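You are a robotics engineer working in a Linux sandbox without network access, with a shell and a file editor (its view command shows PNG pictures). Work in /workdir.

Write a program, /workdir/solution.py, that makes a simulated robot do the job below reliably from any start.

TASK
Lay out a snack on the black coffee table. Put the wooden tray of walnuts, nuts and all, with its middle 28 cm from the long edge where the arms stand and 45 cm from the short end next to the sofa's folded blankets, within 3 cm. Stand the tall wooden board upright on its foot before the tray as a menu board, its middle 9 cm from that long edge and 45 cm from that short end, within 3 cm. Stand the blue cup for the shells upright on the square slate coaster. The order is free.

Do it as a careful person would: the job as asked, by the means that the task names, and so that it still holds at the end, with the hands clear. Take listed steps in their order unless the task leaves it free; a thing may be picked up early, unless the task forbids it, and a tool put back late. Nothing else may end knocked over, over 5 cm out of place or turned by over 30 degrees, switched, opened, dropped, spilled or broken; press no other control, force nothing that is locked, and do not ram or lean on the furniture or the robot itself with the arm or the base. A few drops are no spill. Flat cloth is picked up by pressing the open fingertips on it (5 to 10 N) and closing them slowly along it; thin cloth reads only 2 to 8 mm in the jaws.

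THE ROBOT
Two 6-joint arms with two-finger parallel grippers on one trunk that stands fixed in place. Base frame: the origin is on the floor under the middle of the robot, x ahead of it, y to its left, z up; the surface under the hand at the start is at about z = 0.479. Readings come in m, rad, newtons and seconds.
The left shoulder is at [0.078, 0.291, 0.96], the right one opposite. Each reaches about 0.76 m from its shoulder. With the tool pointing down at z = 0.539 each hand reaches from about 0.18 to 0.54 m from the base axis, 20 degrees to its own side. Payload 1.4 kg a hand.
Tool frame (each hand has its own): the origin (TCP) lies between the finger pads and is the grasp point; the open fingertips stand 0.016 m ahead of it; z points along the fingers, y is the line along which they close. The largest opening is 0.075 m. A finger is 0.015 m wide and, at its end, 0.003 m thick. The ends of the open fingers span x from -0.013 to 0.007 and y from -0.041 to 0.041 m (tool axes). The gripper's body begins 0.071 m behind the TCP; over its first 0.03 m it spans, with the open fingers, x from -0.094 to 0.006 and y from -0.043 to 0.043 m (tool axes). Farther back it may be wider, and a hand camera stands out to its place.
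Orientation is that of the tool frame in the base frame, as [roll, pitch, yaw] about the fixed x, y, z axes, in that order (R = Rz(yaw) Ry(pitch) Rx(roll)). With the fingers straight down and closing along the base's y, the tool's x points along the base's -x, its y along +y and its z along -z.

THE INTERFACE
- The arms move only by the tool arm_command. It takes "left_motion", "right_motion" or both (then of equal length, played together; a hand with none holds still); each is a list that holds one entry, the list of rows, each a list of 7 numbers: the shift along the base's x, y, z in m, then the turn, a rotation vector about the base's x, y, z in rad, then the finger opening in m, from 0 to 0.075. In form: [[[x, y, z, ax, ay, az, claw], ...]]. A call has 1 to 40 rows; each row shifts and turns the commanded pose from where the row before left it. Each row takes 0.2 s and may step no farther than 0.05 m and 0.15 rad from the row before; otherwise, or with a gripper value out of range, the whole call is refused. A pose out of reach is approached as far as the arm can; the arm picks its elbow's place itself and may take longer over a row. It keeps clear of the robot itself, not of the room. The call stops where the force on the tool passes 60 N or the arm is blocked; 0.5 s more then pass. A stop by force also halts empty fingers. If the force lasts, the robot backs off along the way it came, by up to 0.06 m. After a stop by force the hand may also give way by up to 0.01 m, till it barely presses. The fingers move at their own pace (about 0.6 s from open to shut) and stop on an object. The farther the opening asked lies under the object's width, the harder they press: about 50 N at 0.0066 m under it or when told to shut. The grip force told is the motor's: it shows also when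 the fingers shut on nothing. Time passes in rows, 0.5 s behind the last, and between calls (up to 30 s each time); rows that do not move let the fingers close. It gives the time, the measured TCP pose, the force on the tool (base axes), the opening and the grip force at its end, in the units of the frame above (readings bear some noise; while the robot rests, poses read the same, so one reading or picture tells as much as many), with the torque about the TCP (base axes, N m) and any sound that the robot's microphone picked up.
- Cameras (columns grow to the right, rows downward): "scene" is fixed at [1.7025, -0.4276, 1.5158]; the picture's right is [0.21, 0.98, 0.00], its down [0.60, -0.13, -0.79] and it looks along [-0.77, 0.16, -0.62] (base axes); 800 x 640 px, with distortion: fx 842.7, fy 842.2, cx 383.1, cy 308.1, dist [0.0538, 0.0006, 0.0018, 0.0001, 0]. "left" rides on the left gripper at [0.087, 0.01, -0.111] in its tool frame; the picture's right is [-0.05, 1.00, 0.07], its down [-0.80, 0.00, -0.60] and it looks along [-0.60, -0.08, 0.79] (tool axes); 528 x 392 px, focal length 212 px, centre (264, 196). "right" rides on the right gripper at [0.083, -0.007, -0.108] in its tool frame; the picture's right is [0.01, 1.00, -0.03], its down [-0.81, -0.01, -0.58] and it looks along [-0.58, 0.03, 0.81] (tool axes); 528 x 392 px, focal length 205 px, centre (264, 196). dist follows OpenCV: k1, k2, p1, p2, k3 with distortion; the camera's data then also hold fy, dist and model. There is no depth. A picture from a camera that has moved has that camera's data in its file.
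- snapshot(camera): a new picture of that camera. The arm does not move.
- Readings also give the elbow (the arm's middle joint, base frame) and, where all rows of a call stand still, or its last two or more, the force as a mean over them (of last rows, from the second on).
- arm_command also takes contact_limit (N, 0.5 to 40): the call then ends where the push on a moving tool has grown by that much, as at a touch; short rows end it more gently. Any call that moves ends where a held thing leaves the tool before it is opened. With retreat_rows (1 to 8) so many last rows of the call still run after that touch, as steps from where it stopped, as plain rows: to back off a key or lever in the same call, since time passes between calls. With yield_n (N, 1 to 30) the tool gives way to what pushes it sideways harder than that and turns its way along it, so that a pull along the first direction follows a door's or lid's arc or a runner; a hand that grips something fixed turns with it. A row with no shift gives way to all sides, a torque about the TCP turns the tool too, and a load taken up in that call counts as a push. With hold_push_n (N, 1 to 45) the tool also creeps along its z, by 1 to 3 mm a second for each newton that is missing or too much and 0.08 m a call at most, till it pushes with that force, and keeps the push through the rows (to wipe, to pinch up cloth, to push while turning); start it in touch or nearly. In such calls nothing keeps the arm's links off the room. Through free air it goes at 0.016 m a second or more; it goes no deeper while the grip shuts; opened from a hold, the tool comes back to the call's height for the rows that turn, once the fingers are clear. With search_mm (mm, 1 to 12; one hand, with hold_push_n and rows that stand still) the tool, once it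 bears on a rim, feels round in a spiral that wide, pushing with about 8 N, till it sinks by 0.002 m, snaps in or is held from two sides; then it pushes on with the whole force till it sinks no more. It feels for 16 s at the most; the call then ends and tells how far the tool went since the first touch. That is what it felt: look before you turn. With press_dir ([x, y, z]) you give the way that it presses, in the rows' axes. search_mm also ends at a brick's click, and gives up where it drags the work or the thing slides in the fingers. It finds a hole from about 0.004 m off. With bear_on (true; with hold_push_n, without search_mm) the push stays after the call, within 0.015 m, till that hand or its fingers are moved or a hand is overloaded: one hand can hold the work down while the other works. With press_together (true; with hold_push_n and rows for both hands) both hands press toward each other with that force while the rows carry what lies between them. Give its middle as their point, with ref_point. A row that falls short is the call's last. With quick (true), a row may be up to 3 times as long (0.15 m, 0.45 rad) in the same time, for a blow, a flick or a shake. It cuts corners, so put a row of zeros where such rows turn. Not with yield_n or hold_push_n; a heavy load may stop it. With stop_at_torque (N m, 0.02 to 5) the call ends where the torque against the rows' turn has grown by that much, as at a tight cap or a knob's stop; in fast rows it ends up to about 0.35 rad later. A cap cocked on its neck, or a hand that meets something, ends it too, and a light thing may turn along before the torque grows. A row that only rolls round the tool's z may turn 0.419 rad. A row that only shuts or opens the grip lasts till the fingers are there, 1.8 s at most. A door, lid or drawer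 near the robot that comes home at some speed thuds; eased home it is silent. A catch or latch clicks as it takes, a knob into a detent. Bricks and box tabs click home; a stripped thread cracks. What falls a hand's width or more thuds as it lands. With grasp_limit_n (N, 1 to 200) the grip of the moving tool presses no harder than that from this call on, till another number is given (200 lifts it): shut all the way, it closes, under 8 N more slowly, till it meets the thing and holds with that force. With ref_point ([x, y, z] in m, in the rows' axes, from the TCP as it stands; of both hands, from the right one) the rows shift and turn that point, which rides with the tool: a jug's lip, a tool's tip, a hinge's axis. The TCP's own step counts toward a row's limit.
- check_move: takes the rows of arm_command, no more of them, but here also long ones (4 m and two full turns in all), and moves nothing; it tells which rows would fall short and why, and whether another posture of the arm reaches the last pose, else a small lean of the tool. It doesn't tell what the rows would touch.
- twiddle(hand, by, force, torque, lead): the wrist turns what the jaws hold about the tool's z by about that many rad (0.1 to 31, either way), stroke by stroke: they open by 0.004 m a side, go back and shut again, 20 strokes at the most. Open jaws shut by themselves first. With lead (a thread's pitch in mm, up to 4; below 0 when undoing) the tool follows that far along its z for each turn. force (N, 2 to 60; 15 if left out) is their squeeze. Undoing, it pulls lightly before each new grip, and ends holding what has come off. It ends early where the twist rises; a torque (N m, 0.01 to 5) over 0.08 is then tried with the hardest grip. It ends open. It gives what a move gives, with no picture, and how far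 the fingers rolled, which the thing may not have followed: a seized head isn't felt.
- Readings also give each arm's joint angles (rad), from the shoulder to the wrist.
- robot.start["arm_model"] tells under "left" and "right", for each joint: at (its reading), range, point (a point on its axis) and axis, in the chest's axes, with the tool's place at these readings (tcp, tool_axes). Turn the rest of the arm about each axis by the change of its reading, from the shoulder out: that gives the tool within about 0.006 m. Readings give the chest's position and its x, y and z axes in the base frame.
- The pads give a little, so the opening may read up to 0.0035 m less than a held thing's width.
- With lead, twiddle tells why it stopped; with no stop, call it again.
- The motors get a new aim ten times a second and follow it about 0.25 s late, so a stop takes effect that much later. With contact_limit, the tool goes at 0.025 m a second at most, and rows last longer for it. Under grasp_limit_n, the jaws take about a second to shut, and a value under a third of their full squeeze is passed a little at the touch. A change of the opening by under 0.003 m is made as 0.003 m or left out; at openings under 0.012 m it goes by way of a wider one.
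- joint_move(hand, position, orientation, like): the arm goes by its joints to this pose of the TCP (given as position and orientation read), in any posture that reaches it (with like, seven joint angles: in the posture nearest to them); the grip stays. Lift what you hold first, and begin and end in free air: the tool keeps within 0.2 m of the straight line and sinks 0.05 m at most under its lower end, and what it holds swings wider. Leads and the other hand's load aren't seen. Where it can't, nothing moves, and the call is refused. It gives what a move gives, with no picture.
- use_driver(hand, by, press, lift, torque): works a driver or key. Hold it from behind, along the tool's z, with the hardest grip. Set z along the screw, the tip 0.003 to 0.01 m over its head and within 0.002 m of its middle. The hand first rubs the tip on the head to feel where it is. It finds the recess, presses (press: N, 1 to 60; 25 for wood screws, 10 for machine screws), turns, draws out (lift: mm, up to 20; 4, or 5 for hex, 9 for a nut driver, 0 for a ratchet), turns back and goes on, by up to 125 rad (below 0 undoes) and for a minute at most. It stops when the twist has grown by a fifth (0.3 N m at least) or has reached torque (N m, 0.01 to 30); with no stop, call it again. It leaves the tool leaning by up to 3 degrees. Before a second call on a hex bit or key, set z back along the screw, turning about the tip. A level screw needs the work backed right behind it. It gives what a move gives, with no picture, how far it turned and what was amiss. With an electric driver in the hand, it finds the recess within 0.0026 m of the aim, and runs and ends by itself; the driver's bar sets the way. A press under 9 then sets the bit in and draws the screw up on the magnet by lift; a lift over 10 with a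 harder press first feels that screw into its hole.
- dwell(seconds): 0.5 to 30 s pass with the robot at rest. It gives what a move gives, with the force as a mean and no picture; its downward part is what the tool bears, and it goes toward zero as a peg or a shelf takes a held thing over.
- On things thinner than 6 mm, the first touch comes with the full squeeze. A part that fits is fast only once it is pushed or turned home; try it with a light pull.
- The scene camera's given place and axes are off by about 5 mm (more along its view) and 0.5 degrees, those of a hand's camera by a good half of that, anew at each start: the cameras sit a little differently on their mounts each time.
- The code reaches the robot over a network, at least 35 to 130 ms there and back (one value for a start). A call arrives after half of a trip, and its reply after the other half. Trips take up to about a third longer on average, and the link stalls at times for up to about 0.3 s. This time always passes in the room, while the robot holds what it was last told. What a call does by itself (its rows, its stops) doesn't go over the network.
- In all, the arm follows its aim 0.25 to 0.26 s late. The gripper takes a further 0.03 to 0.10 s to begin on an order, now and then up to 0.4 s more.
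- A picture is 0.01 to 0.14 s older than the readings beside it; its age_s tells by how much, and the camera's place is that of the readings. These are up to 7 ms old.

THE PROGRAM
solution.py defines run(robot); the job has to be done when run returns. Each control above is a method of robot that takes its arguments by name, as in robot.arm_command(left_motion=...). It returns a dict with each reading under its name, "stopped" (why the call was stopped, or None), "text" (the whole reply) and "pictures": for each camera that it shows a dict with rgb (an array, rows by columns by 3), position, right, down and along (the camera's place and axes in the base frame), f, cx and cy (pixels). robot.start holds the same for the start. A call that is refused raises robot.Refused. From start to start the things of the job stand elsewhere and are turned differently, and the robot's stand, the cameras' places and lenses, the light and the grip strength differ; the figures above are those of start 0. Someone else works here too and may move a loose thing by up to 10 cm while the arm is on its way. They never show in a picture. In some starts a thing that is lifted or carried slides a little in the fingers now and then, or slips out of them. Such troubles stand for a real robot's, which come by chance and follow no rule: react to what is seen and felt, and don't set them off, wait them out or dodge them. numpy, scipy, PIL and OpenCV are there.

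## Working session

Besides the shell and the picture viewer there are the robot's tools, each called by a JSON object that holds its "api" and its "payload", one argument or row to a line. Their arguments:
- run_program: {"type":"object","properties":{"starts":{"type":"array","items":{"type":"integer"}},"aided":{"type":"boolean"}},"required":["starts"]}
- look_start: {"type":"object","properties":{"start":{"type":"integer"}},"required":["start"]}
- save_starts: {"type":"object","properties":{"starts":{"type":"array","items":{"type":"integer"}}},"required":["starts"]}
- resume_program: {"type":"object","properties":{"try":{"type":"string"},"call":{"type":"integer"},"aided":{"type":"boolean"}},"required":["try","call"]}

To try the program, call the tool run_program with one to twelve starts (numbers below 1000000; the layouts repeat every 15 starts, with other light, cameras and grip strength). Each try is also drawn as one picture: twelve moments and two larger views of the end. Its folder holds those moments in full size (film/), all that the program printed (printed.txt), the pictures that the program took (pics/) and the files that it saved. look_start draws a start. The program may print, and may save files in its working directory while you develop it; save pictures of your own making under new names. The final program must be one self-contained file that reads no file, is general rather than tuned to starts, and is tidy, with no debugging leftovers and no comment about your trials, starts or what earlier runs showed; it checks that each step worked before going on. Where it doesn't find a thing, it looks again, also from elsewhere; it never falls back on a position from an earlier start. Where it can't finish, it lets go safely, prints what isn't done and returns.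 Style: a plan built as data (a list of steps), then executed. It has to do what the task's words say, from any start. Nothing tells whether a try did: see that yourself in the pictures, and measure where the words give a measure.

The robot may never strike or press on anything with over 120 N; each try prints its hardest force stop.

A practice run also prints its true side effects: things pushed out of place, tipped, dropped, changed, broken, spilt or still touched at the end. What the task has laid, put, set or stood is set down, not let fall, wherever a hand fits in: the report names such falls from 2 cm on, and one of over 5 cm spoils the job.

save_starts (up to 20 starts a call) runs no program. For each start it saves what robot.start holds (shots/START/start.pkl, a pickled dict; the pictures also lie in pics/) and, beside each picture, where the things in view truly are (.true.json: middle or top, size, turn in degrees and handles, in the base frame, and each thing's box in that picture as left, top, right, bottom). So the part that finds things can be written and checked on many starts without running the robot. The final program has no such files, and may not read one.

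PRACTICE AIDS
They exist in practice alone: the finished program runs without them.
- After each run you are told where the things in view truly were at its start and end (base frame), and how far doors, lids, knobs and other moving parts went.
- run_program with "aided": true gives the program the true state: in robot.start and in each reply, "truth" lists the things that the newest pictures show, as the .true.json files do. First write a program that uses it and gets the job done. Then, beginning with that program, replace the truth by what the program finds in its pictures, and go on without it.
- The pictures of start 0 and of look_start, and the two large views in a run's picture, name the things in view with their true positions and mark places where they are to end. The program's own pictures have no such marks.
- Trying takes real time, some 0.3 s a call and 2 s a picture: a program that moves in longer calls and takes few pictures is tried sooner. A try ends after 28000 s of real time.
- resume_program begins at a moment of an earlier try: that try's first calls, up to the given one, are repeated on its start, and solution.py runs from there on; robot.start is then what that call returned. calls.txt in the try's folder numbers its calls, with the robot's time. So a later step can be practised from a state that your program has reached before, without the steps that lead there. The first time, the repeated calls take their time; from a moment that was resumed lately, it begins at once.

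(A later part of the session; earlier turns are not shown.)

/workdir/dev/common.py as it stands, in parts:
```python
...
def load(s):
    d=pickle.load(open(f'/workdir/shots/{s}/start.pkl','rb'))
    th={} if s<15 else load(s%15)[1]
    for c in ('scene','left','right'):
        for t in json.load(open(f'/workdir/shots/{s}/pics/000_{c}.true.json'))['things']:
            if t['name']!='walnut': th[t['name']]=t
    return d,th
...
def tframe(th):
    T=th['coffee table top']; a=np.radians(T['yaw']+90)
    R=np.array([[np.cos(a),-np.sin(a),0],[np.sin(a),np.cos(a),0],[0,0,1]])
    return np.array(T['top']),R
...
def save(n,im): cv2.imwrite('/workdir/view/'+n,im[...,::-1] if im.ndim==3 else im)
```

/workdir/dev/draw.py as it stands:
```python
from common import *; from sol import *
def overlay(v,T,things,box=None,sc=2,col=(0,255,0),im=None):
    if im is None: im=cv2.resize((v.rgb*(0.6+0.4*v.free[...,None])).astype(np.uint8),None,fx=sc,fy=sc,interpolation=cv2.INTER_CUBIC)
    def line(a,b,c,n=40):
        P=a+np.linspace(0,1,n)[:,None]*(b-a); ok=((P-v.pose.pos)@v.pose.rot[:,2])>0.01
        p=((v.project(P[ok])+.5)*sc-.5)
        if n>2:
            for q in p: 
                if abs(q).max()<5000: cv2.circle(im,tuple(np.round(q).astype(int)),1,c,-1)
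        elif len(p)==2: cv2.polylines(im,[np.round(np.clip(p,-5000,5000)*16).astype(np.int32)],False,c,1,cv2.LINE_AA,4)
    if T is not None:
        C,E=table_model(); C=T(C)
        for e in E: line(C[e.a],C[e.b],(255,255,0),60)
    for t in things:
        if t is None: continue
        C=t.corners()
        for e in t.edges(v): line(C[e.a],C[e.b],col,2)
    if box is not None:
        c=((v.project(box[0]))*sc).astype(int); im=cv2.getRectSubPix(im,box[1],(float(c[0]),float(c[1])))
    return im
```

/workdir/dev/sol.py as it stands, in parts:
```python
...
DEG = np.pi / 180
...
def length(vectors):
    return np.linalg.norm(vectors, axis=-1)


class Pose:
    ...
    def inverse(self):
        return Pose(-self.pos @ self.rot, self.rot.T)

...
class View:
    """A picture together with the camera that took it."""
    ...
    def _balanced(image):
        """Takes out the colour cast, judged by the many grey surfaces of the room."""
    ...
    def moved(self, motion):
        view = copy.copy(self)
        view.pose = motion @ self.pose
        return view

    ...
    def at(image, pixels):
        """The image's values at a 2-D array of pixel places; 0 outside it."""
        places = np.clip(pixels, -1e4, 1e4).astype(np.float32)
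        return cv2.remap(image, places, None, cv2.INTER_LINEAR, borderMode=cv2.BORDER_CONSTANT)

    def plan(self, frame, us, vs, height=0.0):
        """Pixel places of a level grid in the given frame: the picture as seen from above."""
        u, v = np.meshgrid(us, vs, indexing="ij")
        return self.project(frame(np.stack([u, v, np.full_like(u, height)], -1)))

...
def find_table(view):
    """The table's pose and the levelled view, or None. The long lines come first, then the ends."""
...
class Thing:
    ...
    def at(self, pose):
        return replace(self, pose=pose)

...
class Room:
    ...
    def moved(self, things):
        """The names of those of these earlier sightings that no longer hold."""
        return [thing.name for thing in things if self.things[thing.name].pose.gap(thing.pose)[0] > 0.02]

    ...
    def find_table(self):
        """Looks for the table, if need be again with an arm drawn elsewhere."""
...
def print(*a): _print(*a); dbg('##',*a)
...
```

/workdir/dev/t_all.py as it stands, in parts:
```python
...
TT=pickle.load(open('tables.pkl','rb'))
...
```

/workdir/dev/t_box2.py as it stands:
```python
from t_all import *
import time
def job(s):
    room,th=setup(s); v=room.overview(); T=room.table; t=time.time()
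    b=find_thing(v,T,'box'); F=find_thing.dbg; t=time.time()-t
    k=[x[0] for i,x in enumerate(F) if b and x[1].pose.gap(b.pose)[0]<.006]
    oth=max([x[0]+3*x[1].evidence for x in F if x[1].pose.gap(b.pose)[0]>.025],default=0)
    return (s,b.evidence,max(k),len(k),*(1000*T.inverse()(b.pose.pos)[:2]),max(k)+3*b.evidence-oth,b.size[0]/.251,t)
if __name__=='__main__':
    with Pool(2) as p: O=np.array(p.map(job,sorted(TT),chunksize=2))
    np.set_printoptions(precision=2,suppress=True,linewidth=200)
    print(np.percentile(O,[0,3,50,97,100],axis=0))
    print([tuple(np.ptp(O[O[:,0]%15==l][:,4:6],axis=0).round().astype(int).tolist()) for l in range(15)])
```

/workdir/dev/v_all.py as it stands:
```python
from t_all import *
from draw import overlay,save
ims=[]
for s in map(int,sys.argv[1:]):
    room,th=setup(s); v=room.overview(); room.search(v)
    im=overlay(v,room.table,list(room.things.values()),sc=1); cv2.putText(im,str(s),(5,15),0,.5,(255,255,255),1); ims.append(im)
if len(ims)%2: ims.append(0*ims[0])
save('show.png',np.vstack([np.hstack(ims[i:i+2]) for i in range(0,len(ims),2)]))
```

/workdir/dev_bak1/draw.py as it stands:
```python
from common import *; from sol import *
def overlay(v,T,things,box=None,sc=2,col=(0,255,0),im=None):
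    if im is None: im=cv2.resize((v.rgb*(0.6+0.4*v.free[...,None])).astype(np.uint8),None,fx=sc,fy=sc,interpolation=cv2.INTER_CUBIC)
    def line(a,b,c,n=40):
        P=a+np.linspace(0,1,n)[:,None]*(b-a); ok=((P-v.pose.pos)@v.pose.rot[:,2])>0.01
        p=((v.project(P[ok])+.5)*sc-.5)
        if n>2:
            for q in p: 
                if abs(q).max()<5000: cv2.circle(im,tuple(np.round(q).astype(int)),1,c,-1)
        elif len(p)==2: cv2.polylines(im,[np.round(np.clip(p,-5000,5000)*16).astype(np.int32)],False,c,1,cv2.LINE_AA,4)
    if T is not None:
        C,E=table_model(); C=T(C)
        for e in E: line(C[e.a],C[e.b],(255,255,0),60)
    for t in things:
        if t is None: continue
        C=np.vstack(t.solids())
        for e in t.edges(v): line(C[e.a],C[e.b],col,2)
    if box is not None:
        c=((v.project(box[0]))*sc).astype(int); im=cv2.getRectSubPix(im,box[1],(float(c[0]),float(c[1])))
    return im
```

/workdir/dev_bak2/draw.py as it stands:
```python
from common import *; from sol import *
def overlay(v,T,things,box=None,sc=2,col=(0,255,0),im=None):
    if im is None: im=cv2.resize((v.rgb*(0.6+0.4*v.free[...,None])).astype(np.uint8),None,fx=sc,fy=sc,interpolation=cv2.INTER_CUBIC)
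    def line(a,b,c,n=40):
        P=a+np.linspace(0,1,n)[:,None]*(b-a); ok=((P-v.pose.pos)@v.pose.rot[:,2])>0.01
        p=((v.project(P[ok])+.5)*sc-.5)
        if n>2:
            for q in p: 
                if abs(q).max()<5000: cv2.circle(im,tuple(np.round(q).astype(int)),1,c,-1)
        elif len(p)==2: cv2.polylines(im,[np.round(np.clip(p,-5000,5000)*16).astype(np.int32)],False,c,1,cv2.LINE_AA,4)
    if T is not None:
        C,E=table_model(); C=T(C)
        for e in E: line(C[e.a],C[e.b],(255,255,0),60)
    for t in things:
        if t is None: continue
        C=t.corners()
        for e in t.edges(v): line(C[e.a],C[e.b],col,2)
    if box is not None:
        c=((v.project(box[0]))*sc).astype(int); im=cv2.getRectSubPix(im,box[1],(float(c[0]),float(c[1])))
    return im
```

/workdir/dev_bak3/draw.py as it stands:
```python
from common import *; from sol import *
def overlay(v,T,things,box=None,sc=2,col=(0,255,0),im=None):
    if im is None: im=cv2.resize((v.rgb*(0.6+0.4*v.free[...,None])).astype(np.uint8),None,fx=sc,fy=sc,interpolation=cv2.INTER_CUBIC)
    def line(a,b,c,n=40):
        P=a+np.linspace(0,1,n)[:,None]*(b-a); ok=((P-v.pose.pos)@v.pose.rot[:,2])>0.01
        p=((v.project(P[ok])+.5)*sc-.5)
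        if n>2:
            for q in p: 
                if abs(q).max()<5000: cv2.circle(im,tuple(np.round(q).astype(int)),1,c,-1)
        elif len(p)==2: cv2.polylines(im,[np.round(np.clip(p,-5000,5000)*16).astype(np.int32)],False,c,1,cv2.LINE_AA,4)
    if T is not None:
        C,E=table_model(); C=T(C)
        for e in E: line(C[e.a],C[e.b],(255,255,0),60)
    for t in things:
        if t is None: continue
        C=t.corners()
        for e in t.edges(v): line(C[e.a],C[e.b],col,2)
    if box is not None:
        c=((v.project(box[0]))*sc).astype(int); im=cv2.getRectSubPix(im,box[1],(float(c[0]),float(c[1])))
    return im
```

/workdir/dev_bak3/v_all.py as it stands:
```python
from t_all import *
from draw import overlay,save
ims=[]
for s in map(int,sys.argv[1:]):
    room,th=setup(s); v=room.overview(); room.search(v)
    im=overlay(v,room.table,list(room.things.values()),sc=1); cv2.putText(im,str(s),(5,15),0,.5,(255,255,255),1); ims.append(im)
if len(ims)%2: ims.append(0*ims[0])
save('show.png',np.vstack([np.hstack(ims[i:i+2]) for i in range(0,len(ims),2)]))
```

{"api": "save_starts", "payload": {
  "starts": [120,121,122,123,124,125,126,127,128,129,130,131,132,133,134,135,136,137,138,139]
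}}

```text
shots/120: start.pkl, pics/000_scene.true.json, pics/000_right.true.json, pics/000_left.true.json
shots/121: start.pkl, pics/000_scene.true.json, pics/000_right.true.json, pics/000_left.true.json
shots/122: start.pkl, pics/000_scene.true.json, pics/000_right.true.json, pics/000_left.true.json
shots/123: start.pkl, pics/000_scene.true.json, pics/000_right.true.json, pics/000_left.true.json
shots/124: start.pkl, pics/000_scene.true.json, pics/000_right.true.json, pics/000_left.true.json
shots/125: start.pkl, pics/000_scene.true.json, pics/000_right.true.json, pics/000_left.true.json
shots/126: start.pkl, pics/000_scene.true.json, pics/000_right.true.json, pics/000_left.true.json
shots/127: start.pkl, pics/000_scene.true.json, pics/000_right.true.json, pics/000_left.true.json
shots/128: start.pkl, pics/000_scene.true.json, pics/000_right.true.json, pics/000_left.true.json
shots/129: start.pkl, pics/000_scene.true.json, pics/000_right.true.json, pics/000_left.true.json
shots/130: start.pkl, pics/000_scene.true.json, pics/000_right.true.json, pics/000_left.true.json
shots/131: start.pkl, pics/000_scene.true.json, pics/000_right.true.json, pics/000_left.true.json
shots/132: start.pkl, pics/000_scene.true.json, pics/000_right.true.json, pics/000_left.true.json
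shots/133: start.pkl, pics/000_scene.true.json, pics/000_right.true.json, pics/000_left.true.json
shots/134: start.pkl, pics/000_scene.true.json, pics/000_right.true.json, pics/000_left.true.json
shots/135: start.pkl, pics/000_scene.true.json, pics/000_right.true.json, pics/000_left.true.json
shots/136: start.pkl, pics/000_scene.true.json, pics/000_right.true.json, pics/000_left.true.json
shots/137: start.pkl, pics/000_scene.true.json, pics/000_right.true.json, pics/000_left.true.json
shots/138: start.pkl, pics/000_scene.true.json, pics/000_right.true.json, pics/000_left.true.json
shots/139: start.pkl, pics/000_scene.true.json, pics/000_right.true.json, pics/000_left.true.json
```

{"api": "save_starts", "payload": {
  "starts": [140,141,142,143,144,145,146,147,148,149,150,151,152,153,154,155,156,157,158,159]
}}

```text
shots/140: start.pkl, pics/000_scene.true.json, pics/000_right.true.json, pics/000_left.true.json
shots/141: start.pkl, pics/000_scene.true.json, pics/000_right.true.json, pics/000_left.true.json
shots/142: start.pkl, pics/000_scene.true.json, pics/000_right.true.json, pics/000_left.true.json
shots/143: start.pkl, pics/000_scene.true.json, pics/000_right.true.json, pics/000_left.true.json
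shots/144: start.pkl, pics/000_scene.true.json, pics/000_right.true.json, pics/000_left.true.json
shots/145: start.pkl, pics/000_scene.true.json, pics/000_right.true.json, pics/000_left.true.json
shots/146: start.pkl, pics/000_scene.true.json, pics/000_right.true.json, pics/000_left.true.json
shots/147: start.pkl, pics/000_scene.true.json, pics/000_right.true.json, pics/000_left.true.json
shots/148: start.pkl, pics/000_scene.true.json, pics/000_right.true.json, pics/000_left.true.json
shots/149: start.pkl, pics/000_scene.true.json, pics/000_right.true.json, pics/000_left.true.json
shots/150: start.pkl, pics/000_scene.true.json, pics/000_right.true.json, pics/000_left.true.json
shots/151: start.pkl, pics/000_scene.true.json, pics/000_right.true.json, pics/000_left.true.json
shots/152: start.pkl, pics/000_scene.true.json, pics/000_right.true.json, pics/000_left.true.json
shots/153: start.pkl, pics/000_scene.true.json, pics/000_right.true.json, pics/000_left.true.json
shots/154: start.pkl, pics/000_scene.true.json, pics/000_right.true.json, pics/000_left.true.json
shots/155: start.pkl, pics/000_scene.true.json, pics/000_right.true.json, pics/000_left.true.json
shots/156: start.pkl, pics/000_scene.true.json, pics/000_right.true.json, pics/000_left.true.json
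shots/157: start.pkl, pics/000_scene.true.json, pics/000_right.true.json, pics/000_left.true.json
shots/158: start.pkl, pics/000_scene.true.json, pics/000_right.true.json, pics/000_left.true.json
shots/159: start.pkl, pics/000_scene.true.json, pics/000_right.true.json, pics/000_left.true.json
```

```bash
cd /workdir/dev && cat > t_table.py <<'E'
from common import *; from sol import *; from builtins import print
import os
from multiprocessing import Pool
def job(s):
    d,th=load(s); o,R=tframe(th)
    v=View(d['pictures']['scene']); f=find_table(v)
    if not f: print(s,'NO TABLE'); return None
    T,L=f; best=max(x[0] for x in find_table.dbg); e=1000*(T.pos-o); y=T.yaw/DEG-th['coffee table top']['yaw']-90
    if length(e)>22 or abs(y)>1.2 or best<2.9: print(s,e,'%.1f %.2f'%(y,best))
    return s,(T,L.pose@v.pose.inverse())
if __name__=='__main__':
    out={} if sys.argv[1:] else pickle.load(open('tables.pkl','rb'))
    with Pool(2) as p: out.update(filter(None,p.map(job,[s for s in sorted(map(int,os.listdir('../shots'))) if s not in out],chunksize=2)))
    pickle.dump(out,open('tables.pkl','wb'))
E
export OMP_NUM_THREADS=1; python3 t_table.py; python3 t_all.py; python3 t_box2.py
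```

```text
113 [ -4.2 -14.4 -17.7] 0.8 3.60
122 [ 6.6 35.5 10.7] 0.5 3.11
63 tray [  0.8  -9.4  -0.5  -0.2  -0.2  -0.   63.1  59.3 150.5  77.7]
63 board [ -4.3 -16.9   0.2   0.2  -7.7  -8.5  59.8  48.7 206.  100. ]
63 cup [  5.   -9.3   0.   -1.6  -1.6  -0.9  55.3  49.9 204.9  99.9]
63 coaster [ -1.3 -12.    0.2  -0.6  -0.6  -0.1  63.9  75.6 113.9  99.9]
95 board [  0.3   2.4  -0.9  -3.8   0.3  14.1  64.6  45.7 201.7 100. ]
95 coaster [-4.1 -1.7 -1.1  2.2  2.2 -0.1 68.2 54.  34.8 99.9]
122 box none False [(np.float32(0.69), 0.09), (np.float32(0.45), 0.15), (np.float32(0.4), 0.12), (np.float32(0.39), 0.1), (np.float32(0.36), 0.08), (np.float32(0.36), 0.06), (np.float32(0.56), 0.04), (np.float32(0.42), 0.1), (np.float32(0.38), 0.05), (np.float32(0.37), 0.08), (np.float32(0.35), 0.08), (np.float32(0.34), 0.06), (np.float32(0.45), 0.04), (np.float32(0.43), 0.07), (np.float32(0.39), 0.07), (np.float32(0.38), 0.11), (np.float32(0.38), 0.07), (np.float32(0.36), 0.07)]
122 tray [  0.4 -17.6   0.1  -0.5  -0.6  -0.1  80.4  54.3 163.4 100. ]
122 board [  2.6 -26.3  -0.1   1.6   5.4 -15.6  61.1  38.5  91.7 100. ]
122 cup [ -0.8 -12.1   0.   -0.9  -0.9  -0.   64.6  52.3 221.6 100. ]
122 coaster [  0.6 -17.8  -1.2  -1.5  -1.5  -0.1  85.4  79.5 123.  100. ]
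126 box none False [(np.float32(0.1), 0.06), (np.float32(0.1), 0.06), (np.float32(0.1), 0.04), (np.float32(0.09), 0.04), (np.float32(0.09), 0.06), (np.float32(0.09), 0.07), (np.float32(0.11), 0.04), (np.float32(0.1), 0.07), (np.float32(0.1), 0.06), (np.float32(0.1), 0.06), (np.float32(0.1), 0.05), (np.float32(0.09), 0.06), (np.float32(0.12), 0.06), (np.float32(0.11), 0.04), (np.float32(0.11), 0.07), (np.float32(0.1), 0.06), (np.float32(0.1), 0.06), (np.float32(0.09), 0.04)]
126 tray [-235.2  665.5   54.3   -0.    -0.    -0.    52.5   23.5    2.5  100. ]
127 board [ -0.5   0.8   0.1  -2.9   0.9 -16.   62.   49.5  30.5 100. ]
153 board [ -4.    5.3   3.1   0.8  -6.8  -0.   76.   60.  256.  100. ]
157 board [  0.7   3.4   0.4  -2.5   4.9 -23.9  64.1  44.7  11.7 100. ]
box 158 med [  0.    0.    0.  243.9 301.2  82.6  79.3  46.7   0.    0. ] 
   sd [ 0.   0.   0.  10.4 12.9  3.5  7.9  4.9  0.   0. ] 
   min [  0.    0.    0.  234.5 289.6  79.4  42.8  31.6   0.    0. ]
tray 160 med [ -1.4  -0.5  -0.1  -0.   -0.   -0.   75.2  68.9 174.5  88.6] 
   sd [18.5 52.6  4.3  0.1  0.2  0.  12.3  6.  68.7 10.9] 
   min [-235.2  -17.6   -0.6   -0.5   -0.6   -0.1   47.8   23.5    2.5   57.1]
board 160 med [ -1.5   2.4   0.1  -0.1  -1.5  -1.3  65.9  61.7 248.1 100. ] 
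   sd [ 3.4  3.9  1.2  2.6  3.9  4.2 10.4  5.9 80.3  6.1] 
   min [-12.4 -26.3  -1.8  -6.7 -15.6 -25.8  21.4  22.   11.7  56.9]
cup 160 med [ -0.5  -1.2   0.   -0.5  -0.5  -0.2  64.8  50.2 214.6  99.9] 
   sd [ 2.6  2.4  0.   1.2  1.2  1.3  8.   5.5 22.6  2.8] 
   min [ -6.7 -12.1   0.   -2.8  -2.8  -2.8  20.3  27.4 109.3  68.4]
coaster 160 med [ -0.9  -1.   -0.3  -1.2  -1.2  -0.1  81.3  78.4 118.8  99.9] 
   sd [ 0.8  2.6  0.6  1.1  1.1  0.1  8.9  5.2 26.7  3.8] 
   min [ -4.1 -17.8  -1.7  -4.1  -4.1  -0.2  48.2  54.   34.8  74.6]multiprocessing.pool.RemoteTraceback: 
"""
Traceback (most recent call last):
  File "/workdir/dev/t_box2.py", line 7, in job
    oth=max([x[0]+3*x[1].evidence for x in F if x[1].pose.gap(b.pose)[0]>.025],default=0)
                                                              ^^^^^^
AttributeError: 'NoneType' object has no attribute 'pose'
"""

The above exception was the direct cause of the following exception:

Traceback (most recent call last):
  File "/workdir/dev/t_box2.py", line 10, in <module>
    with Pool(2) as p: O=np.array(p.map(job,sorted(TT),chunksize=2))
                                  ~~~~~^^^^^^^^^^^^^^^^^^^^^^^^^^^^
AttributeError: 'NoneType' object has no attribute 'pose'
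```

```bash
cd /workdir/dev && python3 v_all.py 122 126 63 157
```

```text
(no output)
```

View /workdir/view/show.png

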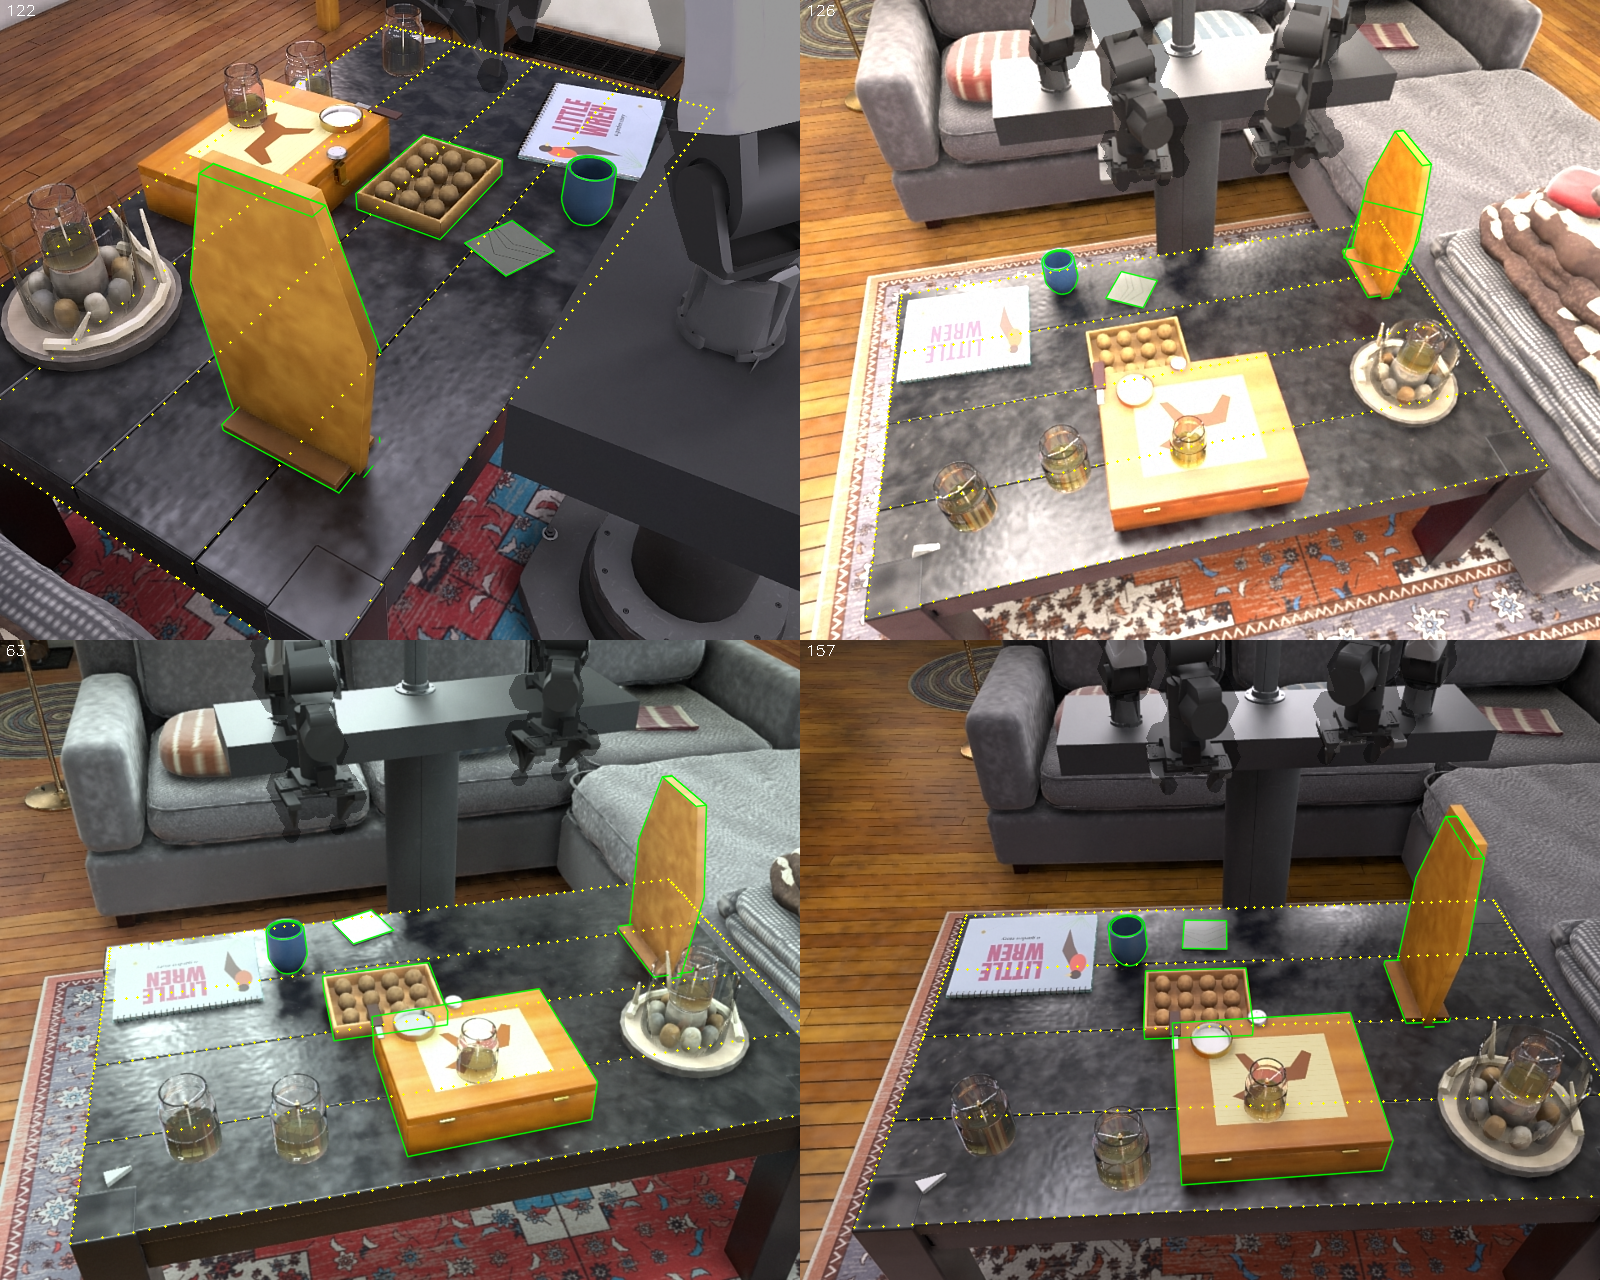

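```bash
cd /workdir/dev && cat > v_end.py <<'E'
from t_all import *
from draw import save
us=np.arange(-.39,.39,.001); ims=[]; acc={-1:[],1:[]}
for s in range(0,160,2):
    d,th=load(s); T,L=TT[s]; v=View(d['pictures']['scene']).moved(L)
    for e in (-1,1):
        vs=e*np.arange(.48,.66,.001); p=v.plan(T,us,vs); im=v.at(v.rgb.astype(np.float32),p); g=np.sqrt(im.mean(2)+4); g=g-cv2.GaussianBlur(g,(0,0),6); g[v.at(v.free,p)<1]=np.nan; acc[e].append(g)
        if s in(122,) : ims.append(np.clip(np.sqrt(im)*20,0,255).swapaxes(0,1))
for e in (-1,1):
    m=np.nanmedian(acc[e],0); ims.append(np.dstack([np.clip(128+m.T*200,0,255)]*3))
    for name,sl in (('near',slice(45,110)),('far',slice(-110,-45))): print(e,name,'v',480+np.argmin(m[sl,:100].mean(0)),m[sl,:100].mean(0).min())
    print(e,'u',-390+60+np.argmin(m[60:170,45:110].mean(1)),-390+610+np.argmin(m[610:720,45:110].mean(1)))
save('show.png',cv2.resize(np.vstack(ims).astype(np.uint8),None,fx=1.5,fy=1.5))
d,th=load(126); v=View(d['pictures']['scene']); sm=cv2.GaussianBlur(v.rgb.astype(np.float32),(0,0),.7); b=cv2.cvtColor(v._balanced(sm),cv2.COLOR_RGB2HSV)
for x,y in ((400,490),(470,400),(320,450),(430,460),(330,325),(340,348),(600,200),(160,300),(330,290),(590,410)): print((x,y),v.rgb[y,x],b[y,x],v.colour['wood'][y,x])
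E
python3 v_end.py
```

```text
-1 near v 566 -0.005674032
-1 far v 518 -0.261151
-1 u -243 277
1 near v 482 -0.028141571
1 far v 528 -0.17698623
1 u -249 281
(400, 490) [255 253 197] [ 79.2   0.2 256.5] 0.0
(470, 400) [254 254 173] [ 74.5   0.3 258.7] 0.0
(320, 450) [255 255 206] [ 84.6   0.2 258.6] 0.0
(430, 460) [255 255 255] [195.5   0.1 265.4] 0.0
(330, 325) [255 235 163] [ 53.4   0.3 235.5] 0.6015576
(340, 348) [238 182 115] [ 37.2   0.5 224.8] 1.0
(600, 200) [240 139  31] [ 33.7   0.9 228.4] 1.0
(160, 300) [255 255 255] [196.9   0.1 265.7] 0.0
(330, 290) [226 220 199] [101.9   0.1 222.7] 0.0
(590, 410) [255 255 225] [104.5   0.1 258.7] 0.0
```

View /workdir/view/show.png

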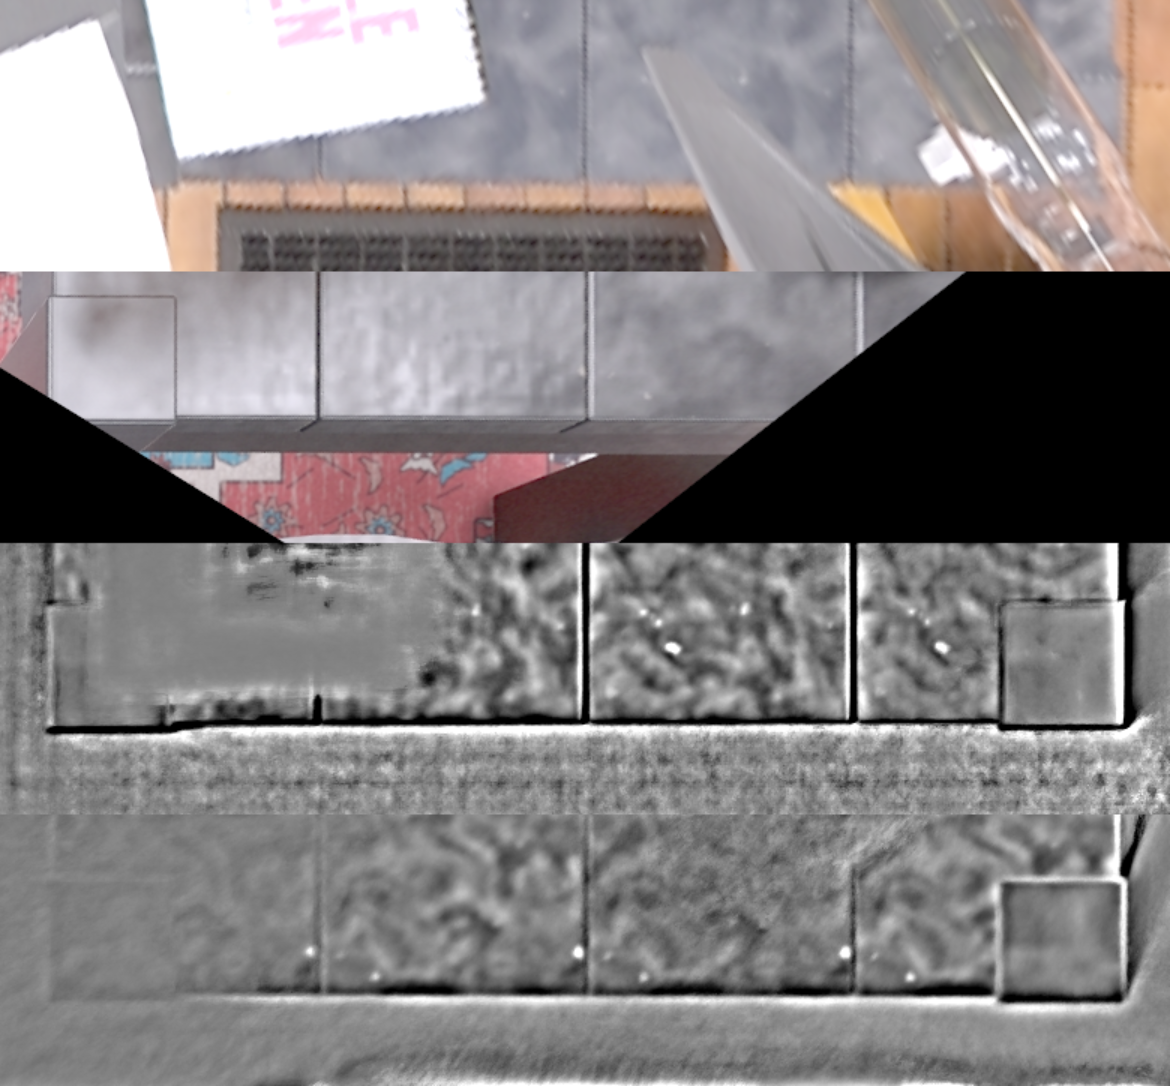

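```bash
cd /workdir && wc -l dev/p*.py && cat dev/build.sh
```

```text
   92 dev/p1_base.py
  289 dev/p2_view.py
  254 dev/p3_things.py
  265 dev/p4_arm.py
  139 dev/p5_room.py
  201 dev/p6_plan.py
  322 dev/p7_do.py
 1562 total
cd /workdir/dev; cat p[0-9]_*.py debug.py > sol.py
cat p[0-9]_*.py | grep -v '#DBG' > final.py
[ "$1" = dbg ] && cp sol.py ../solution.py
[ "$1" = final ] && cp final.py ../solution.py
python3 -c "import ast;ast.parse(open('sol.py').read());ast.parse(open('final.py').read())"
```

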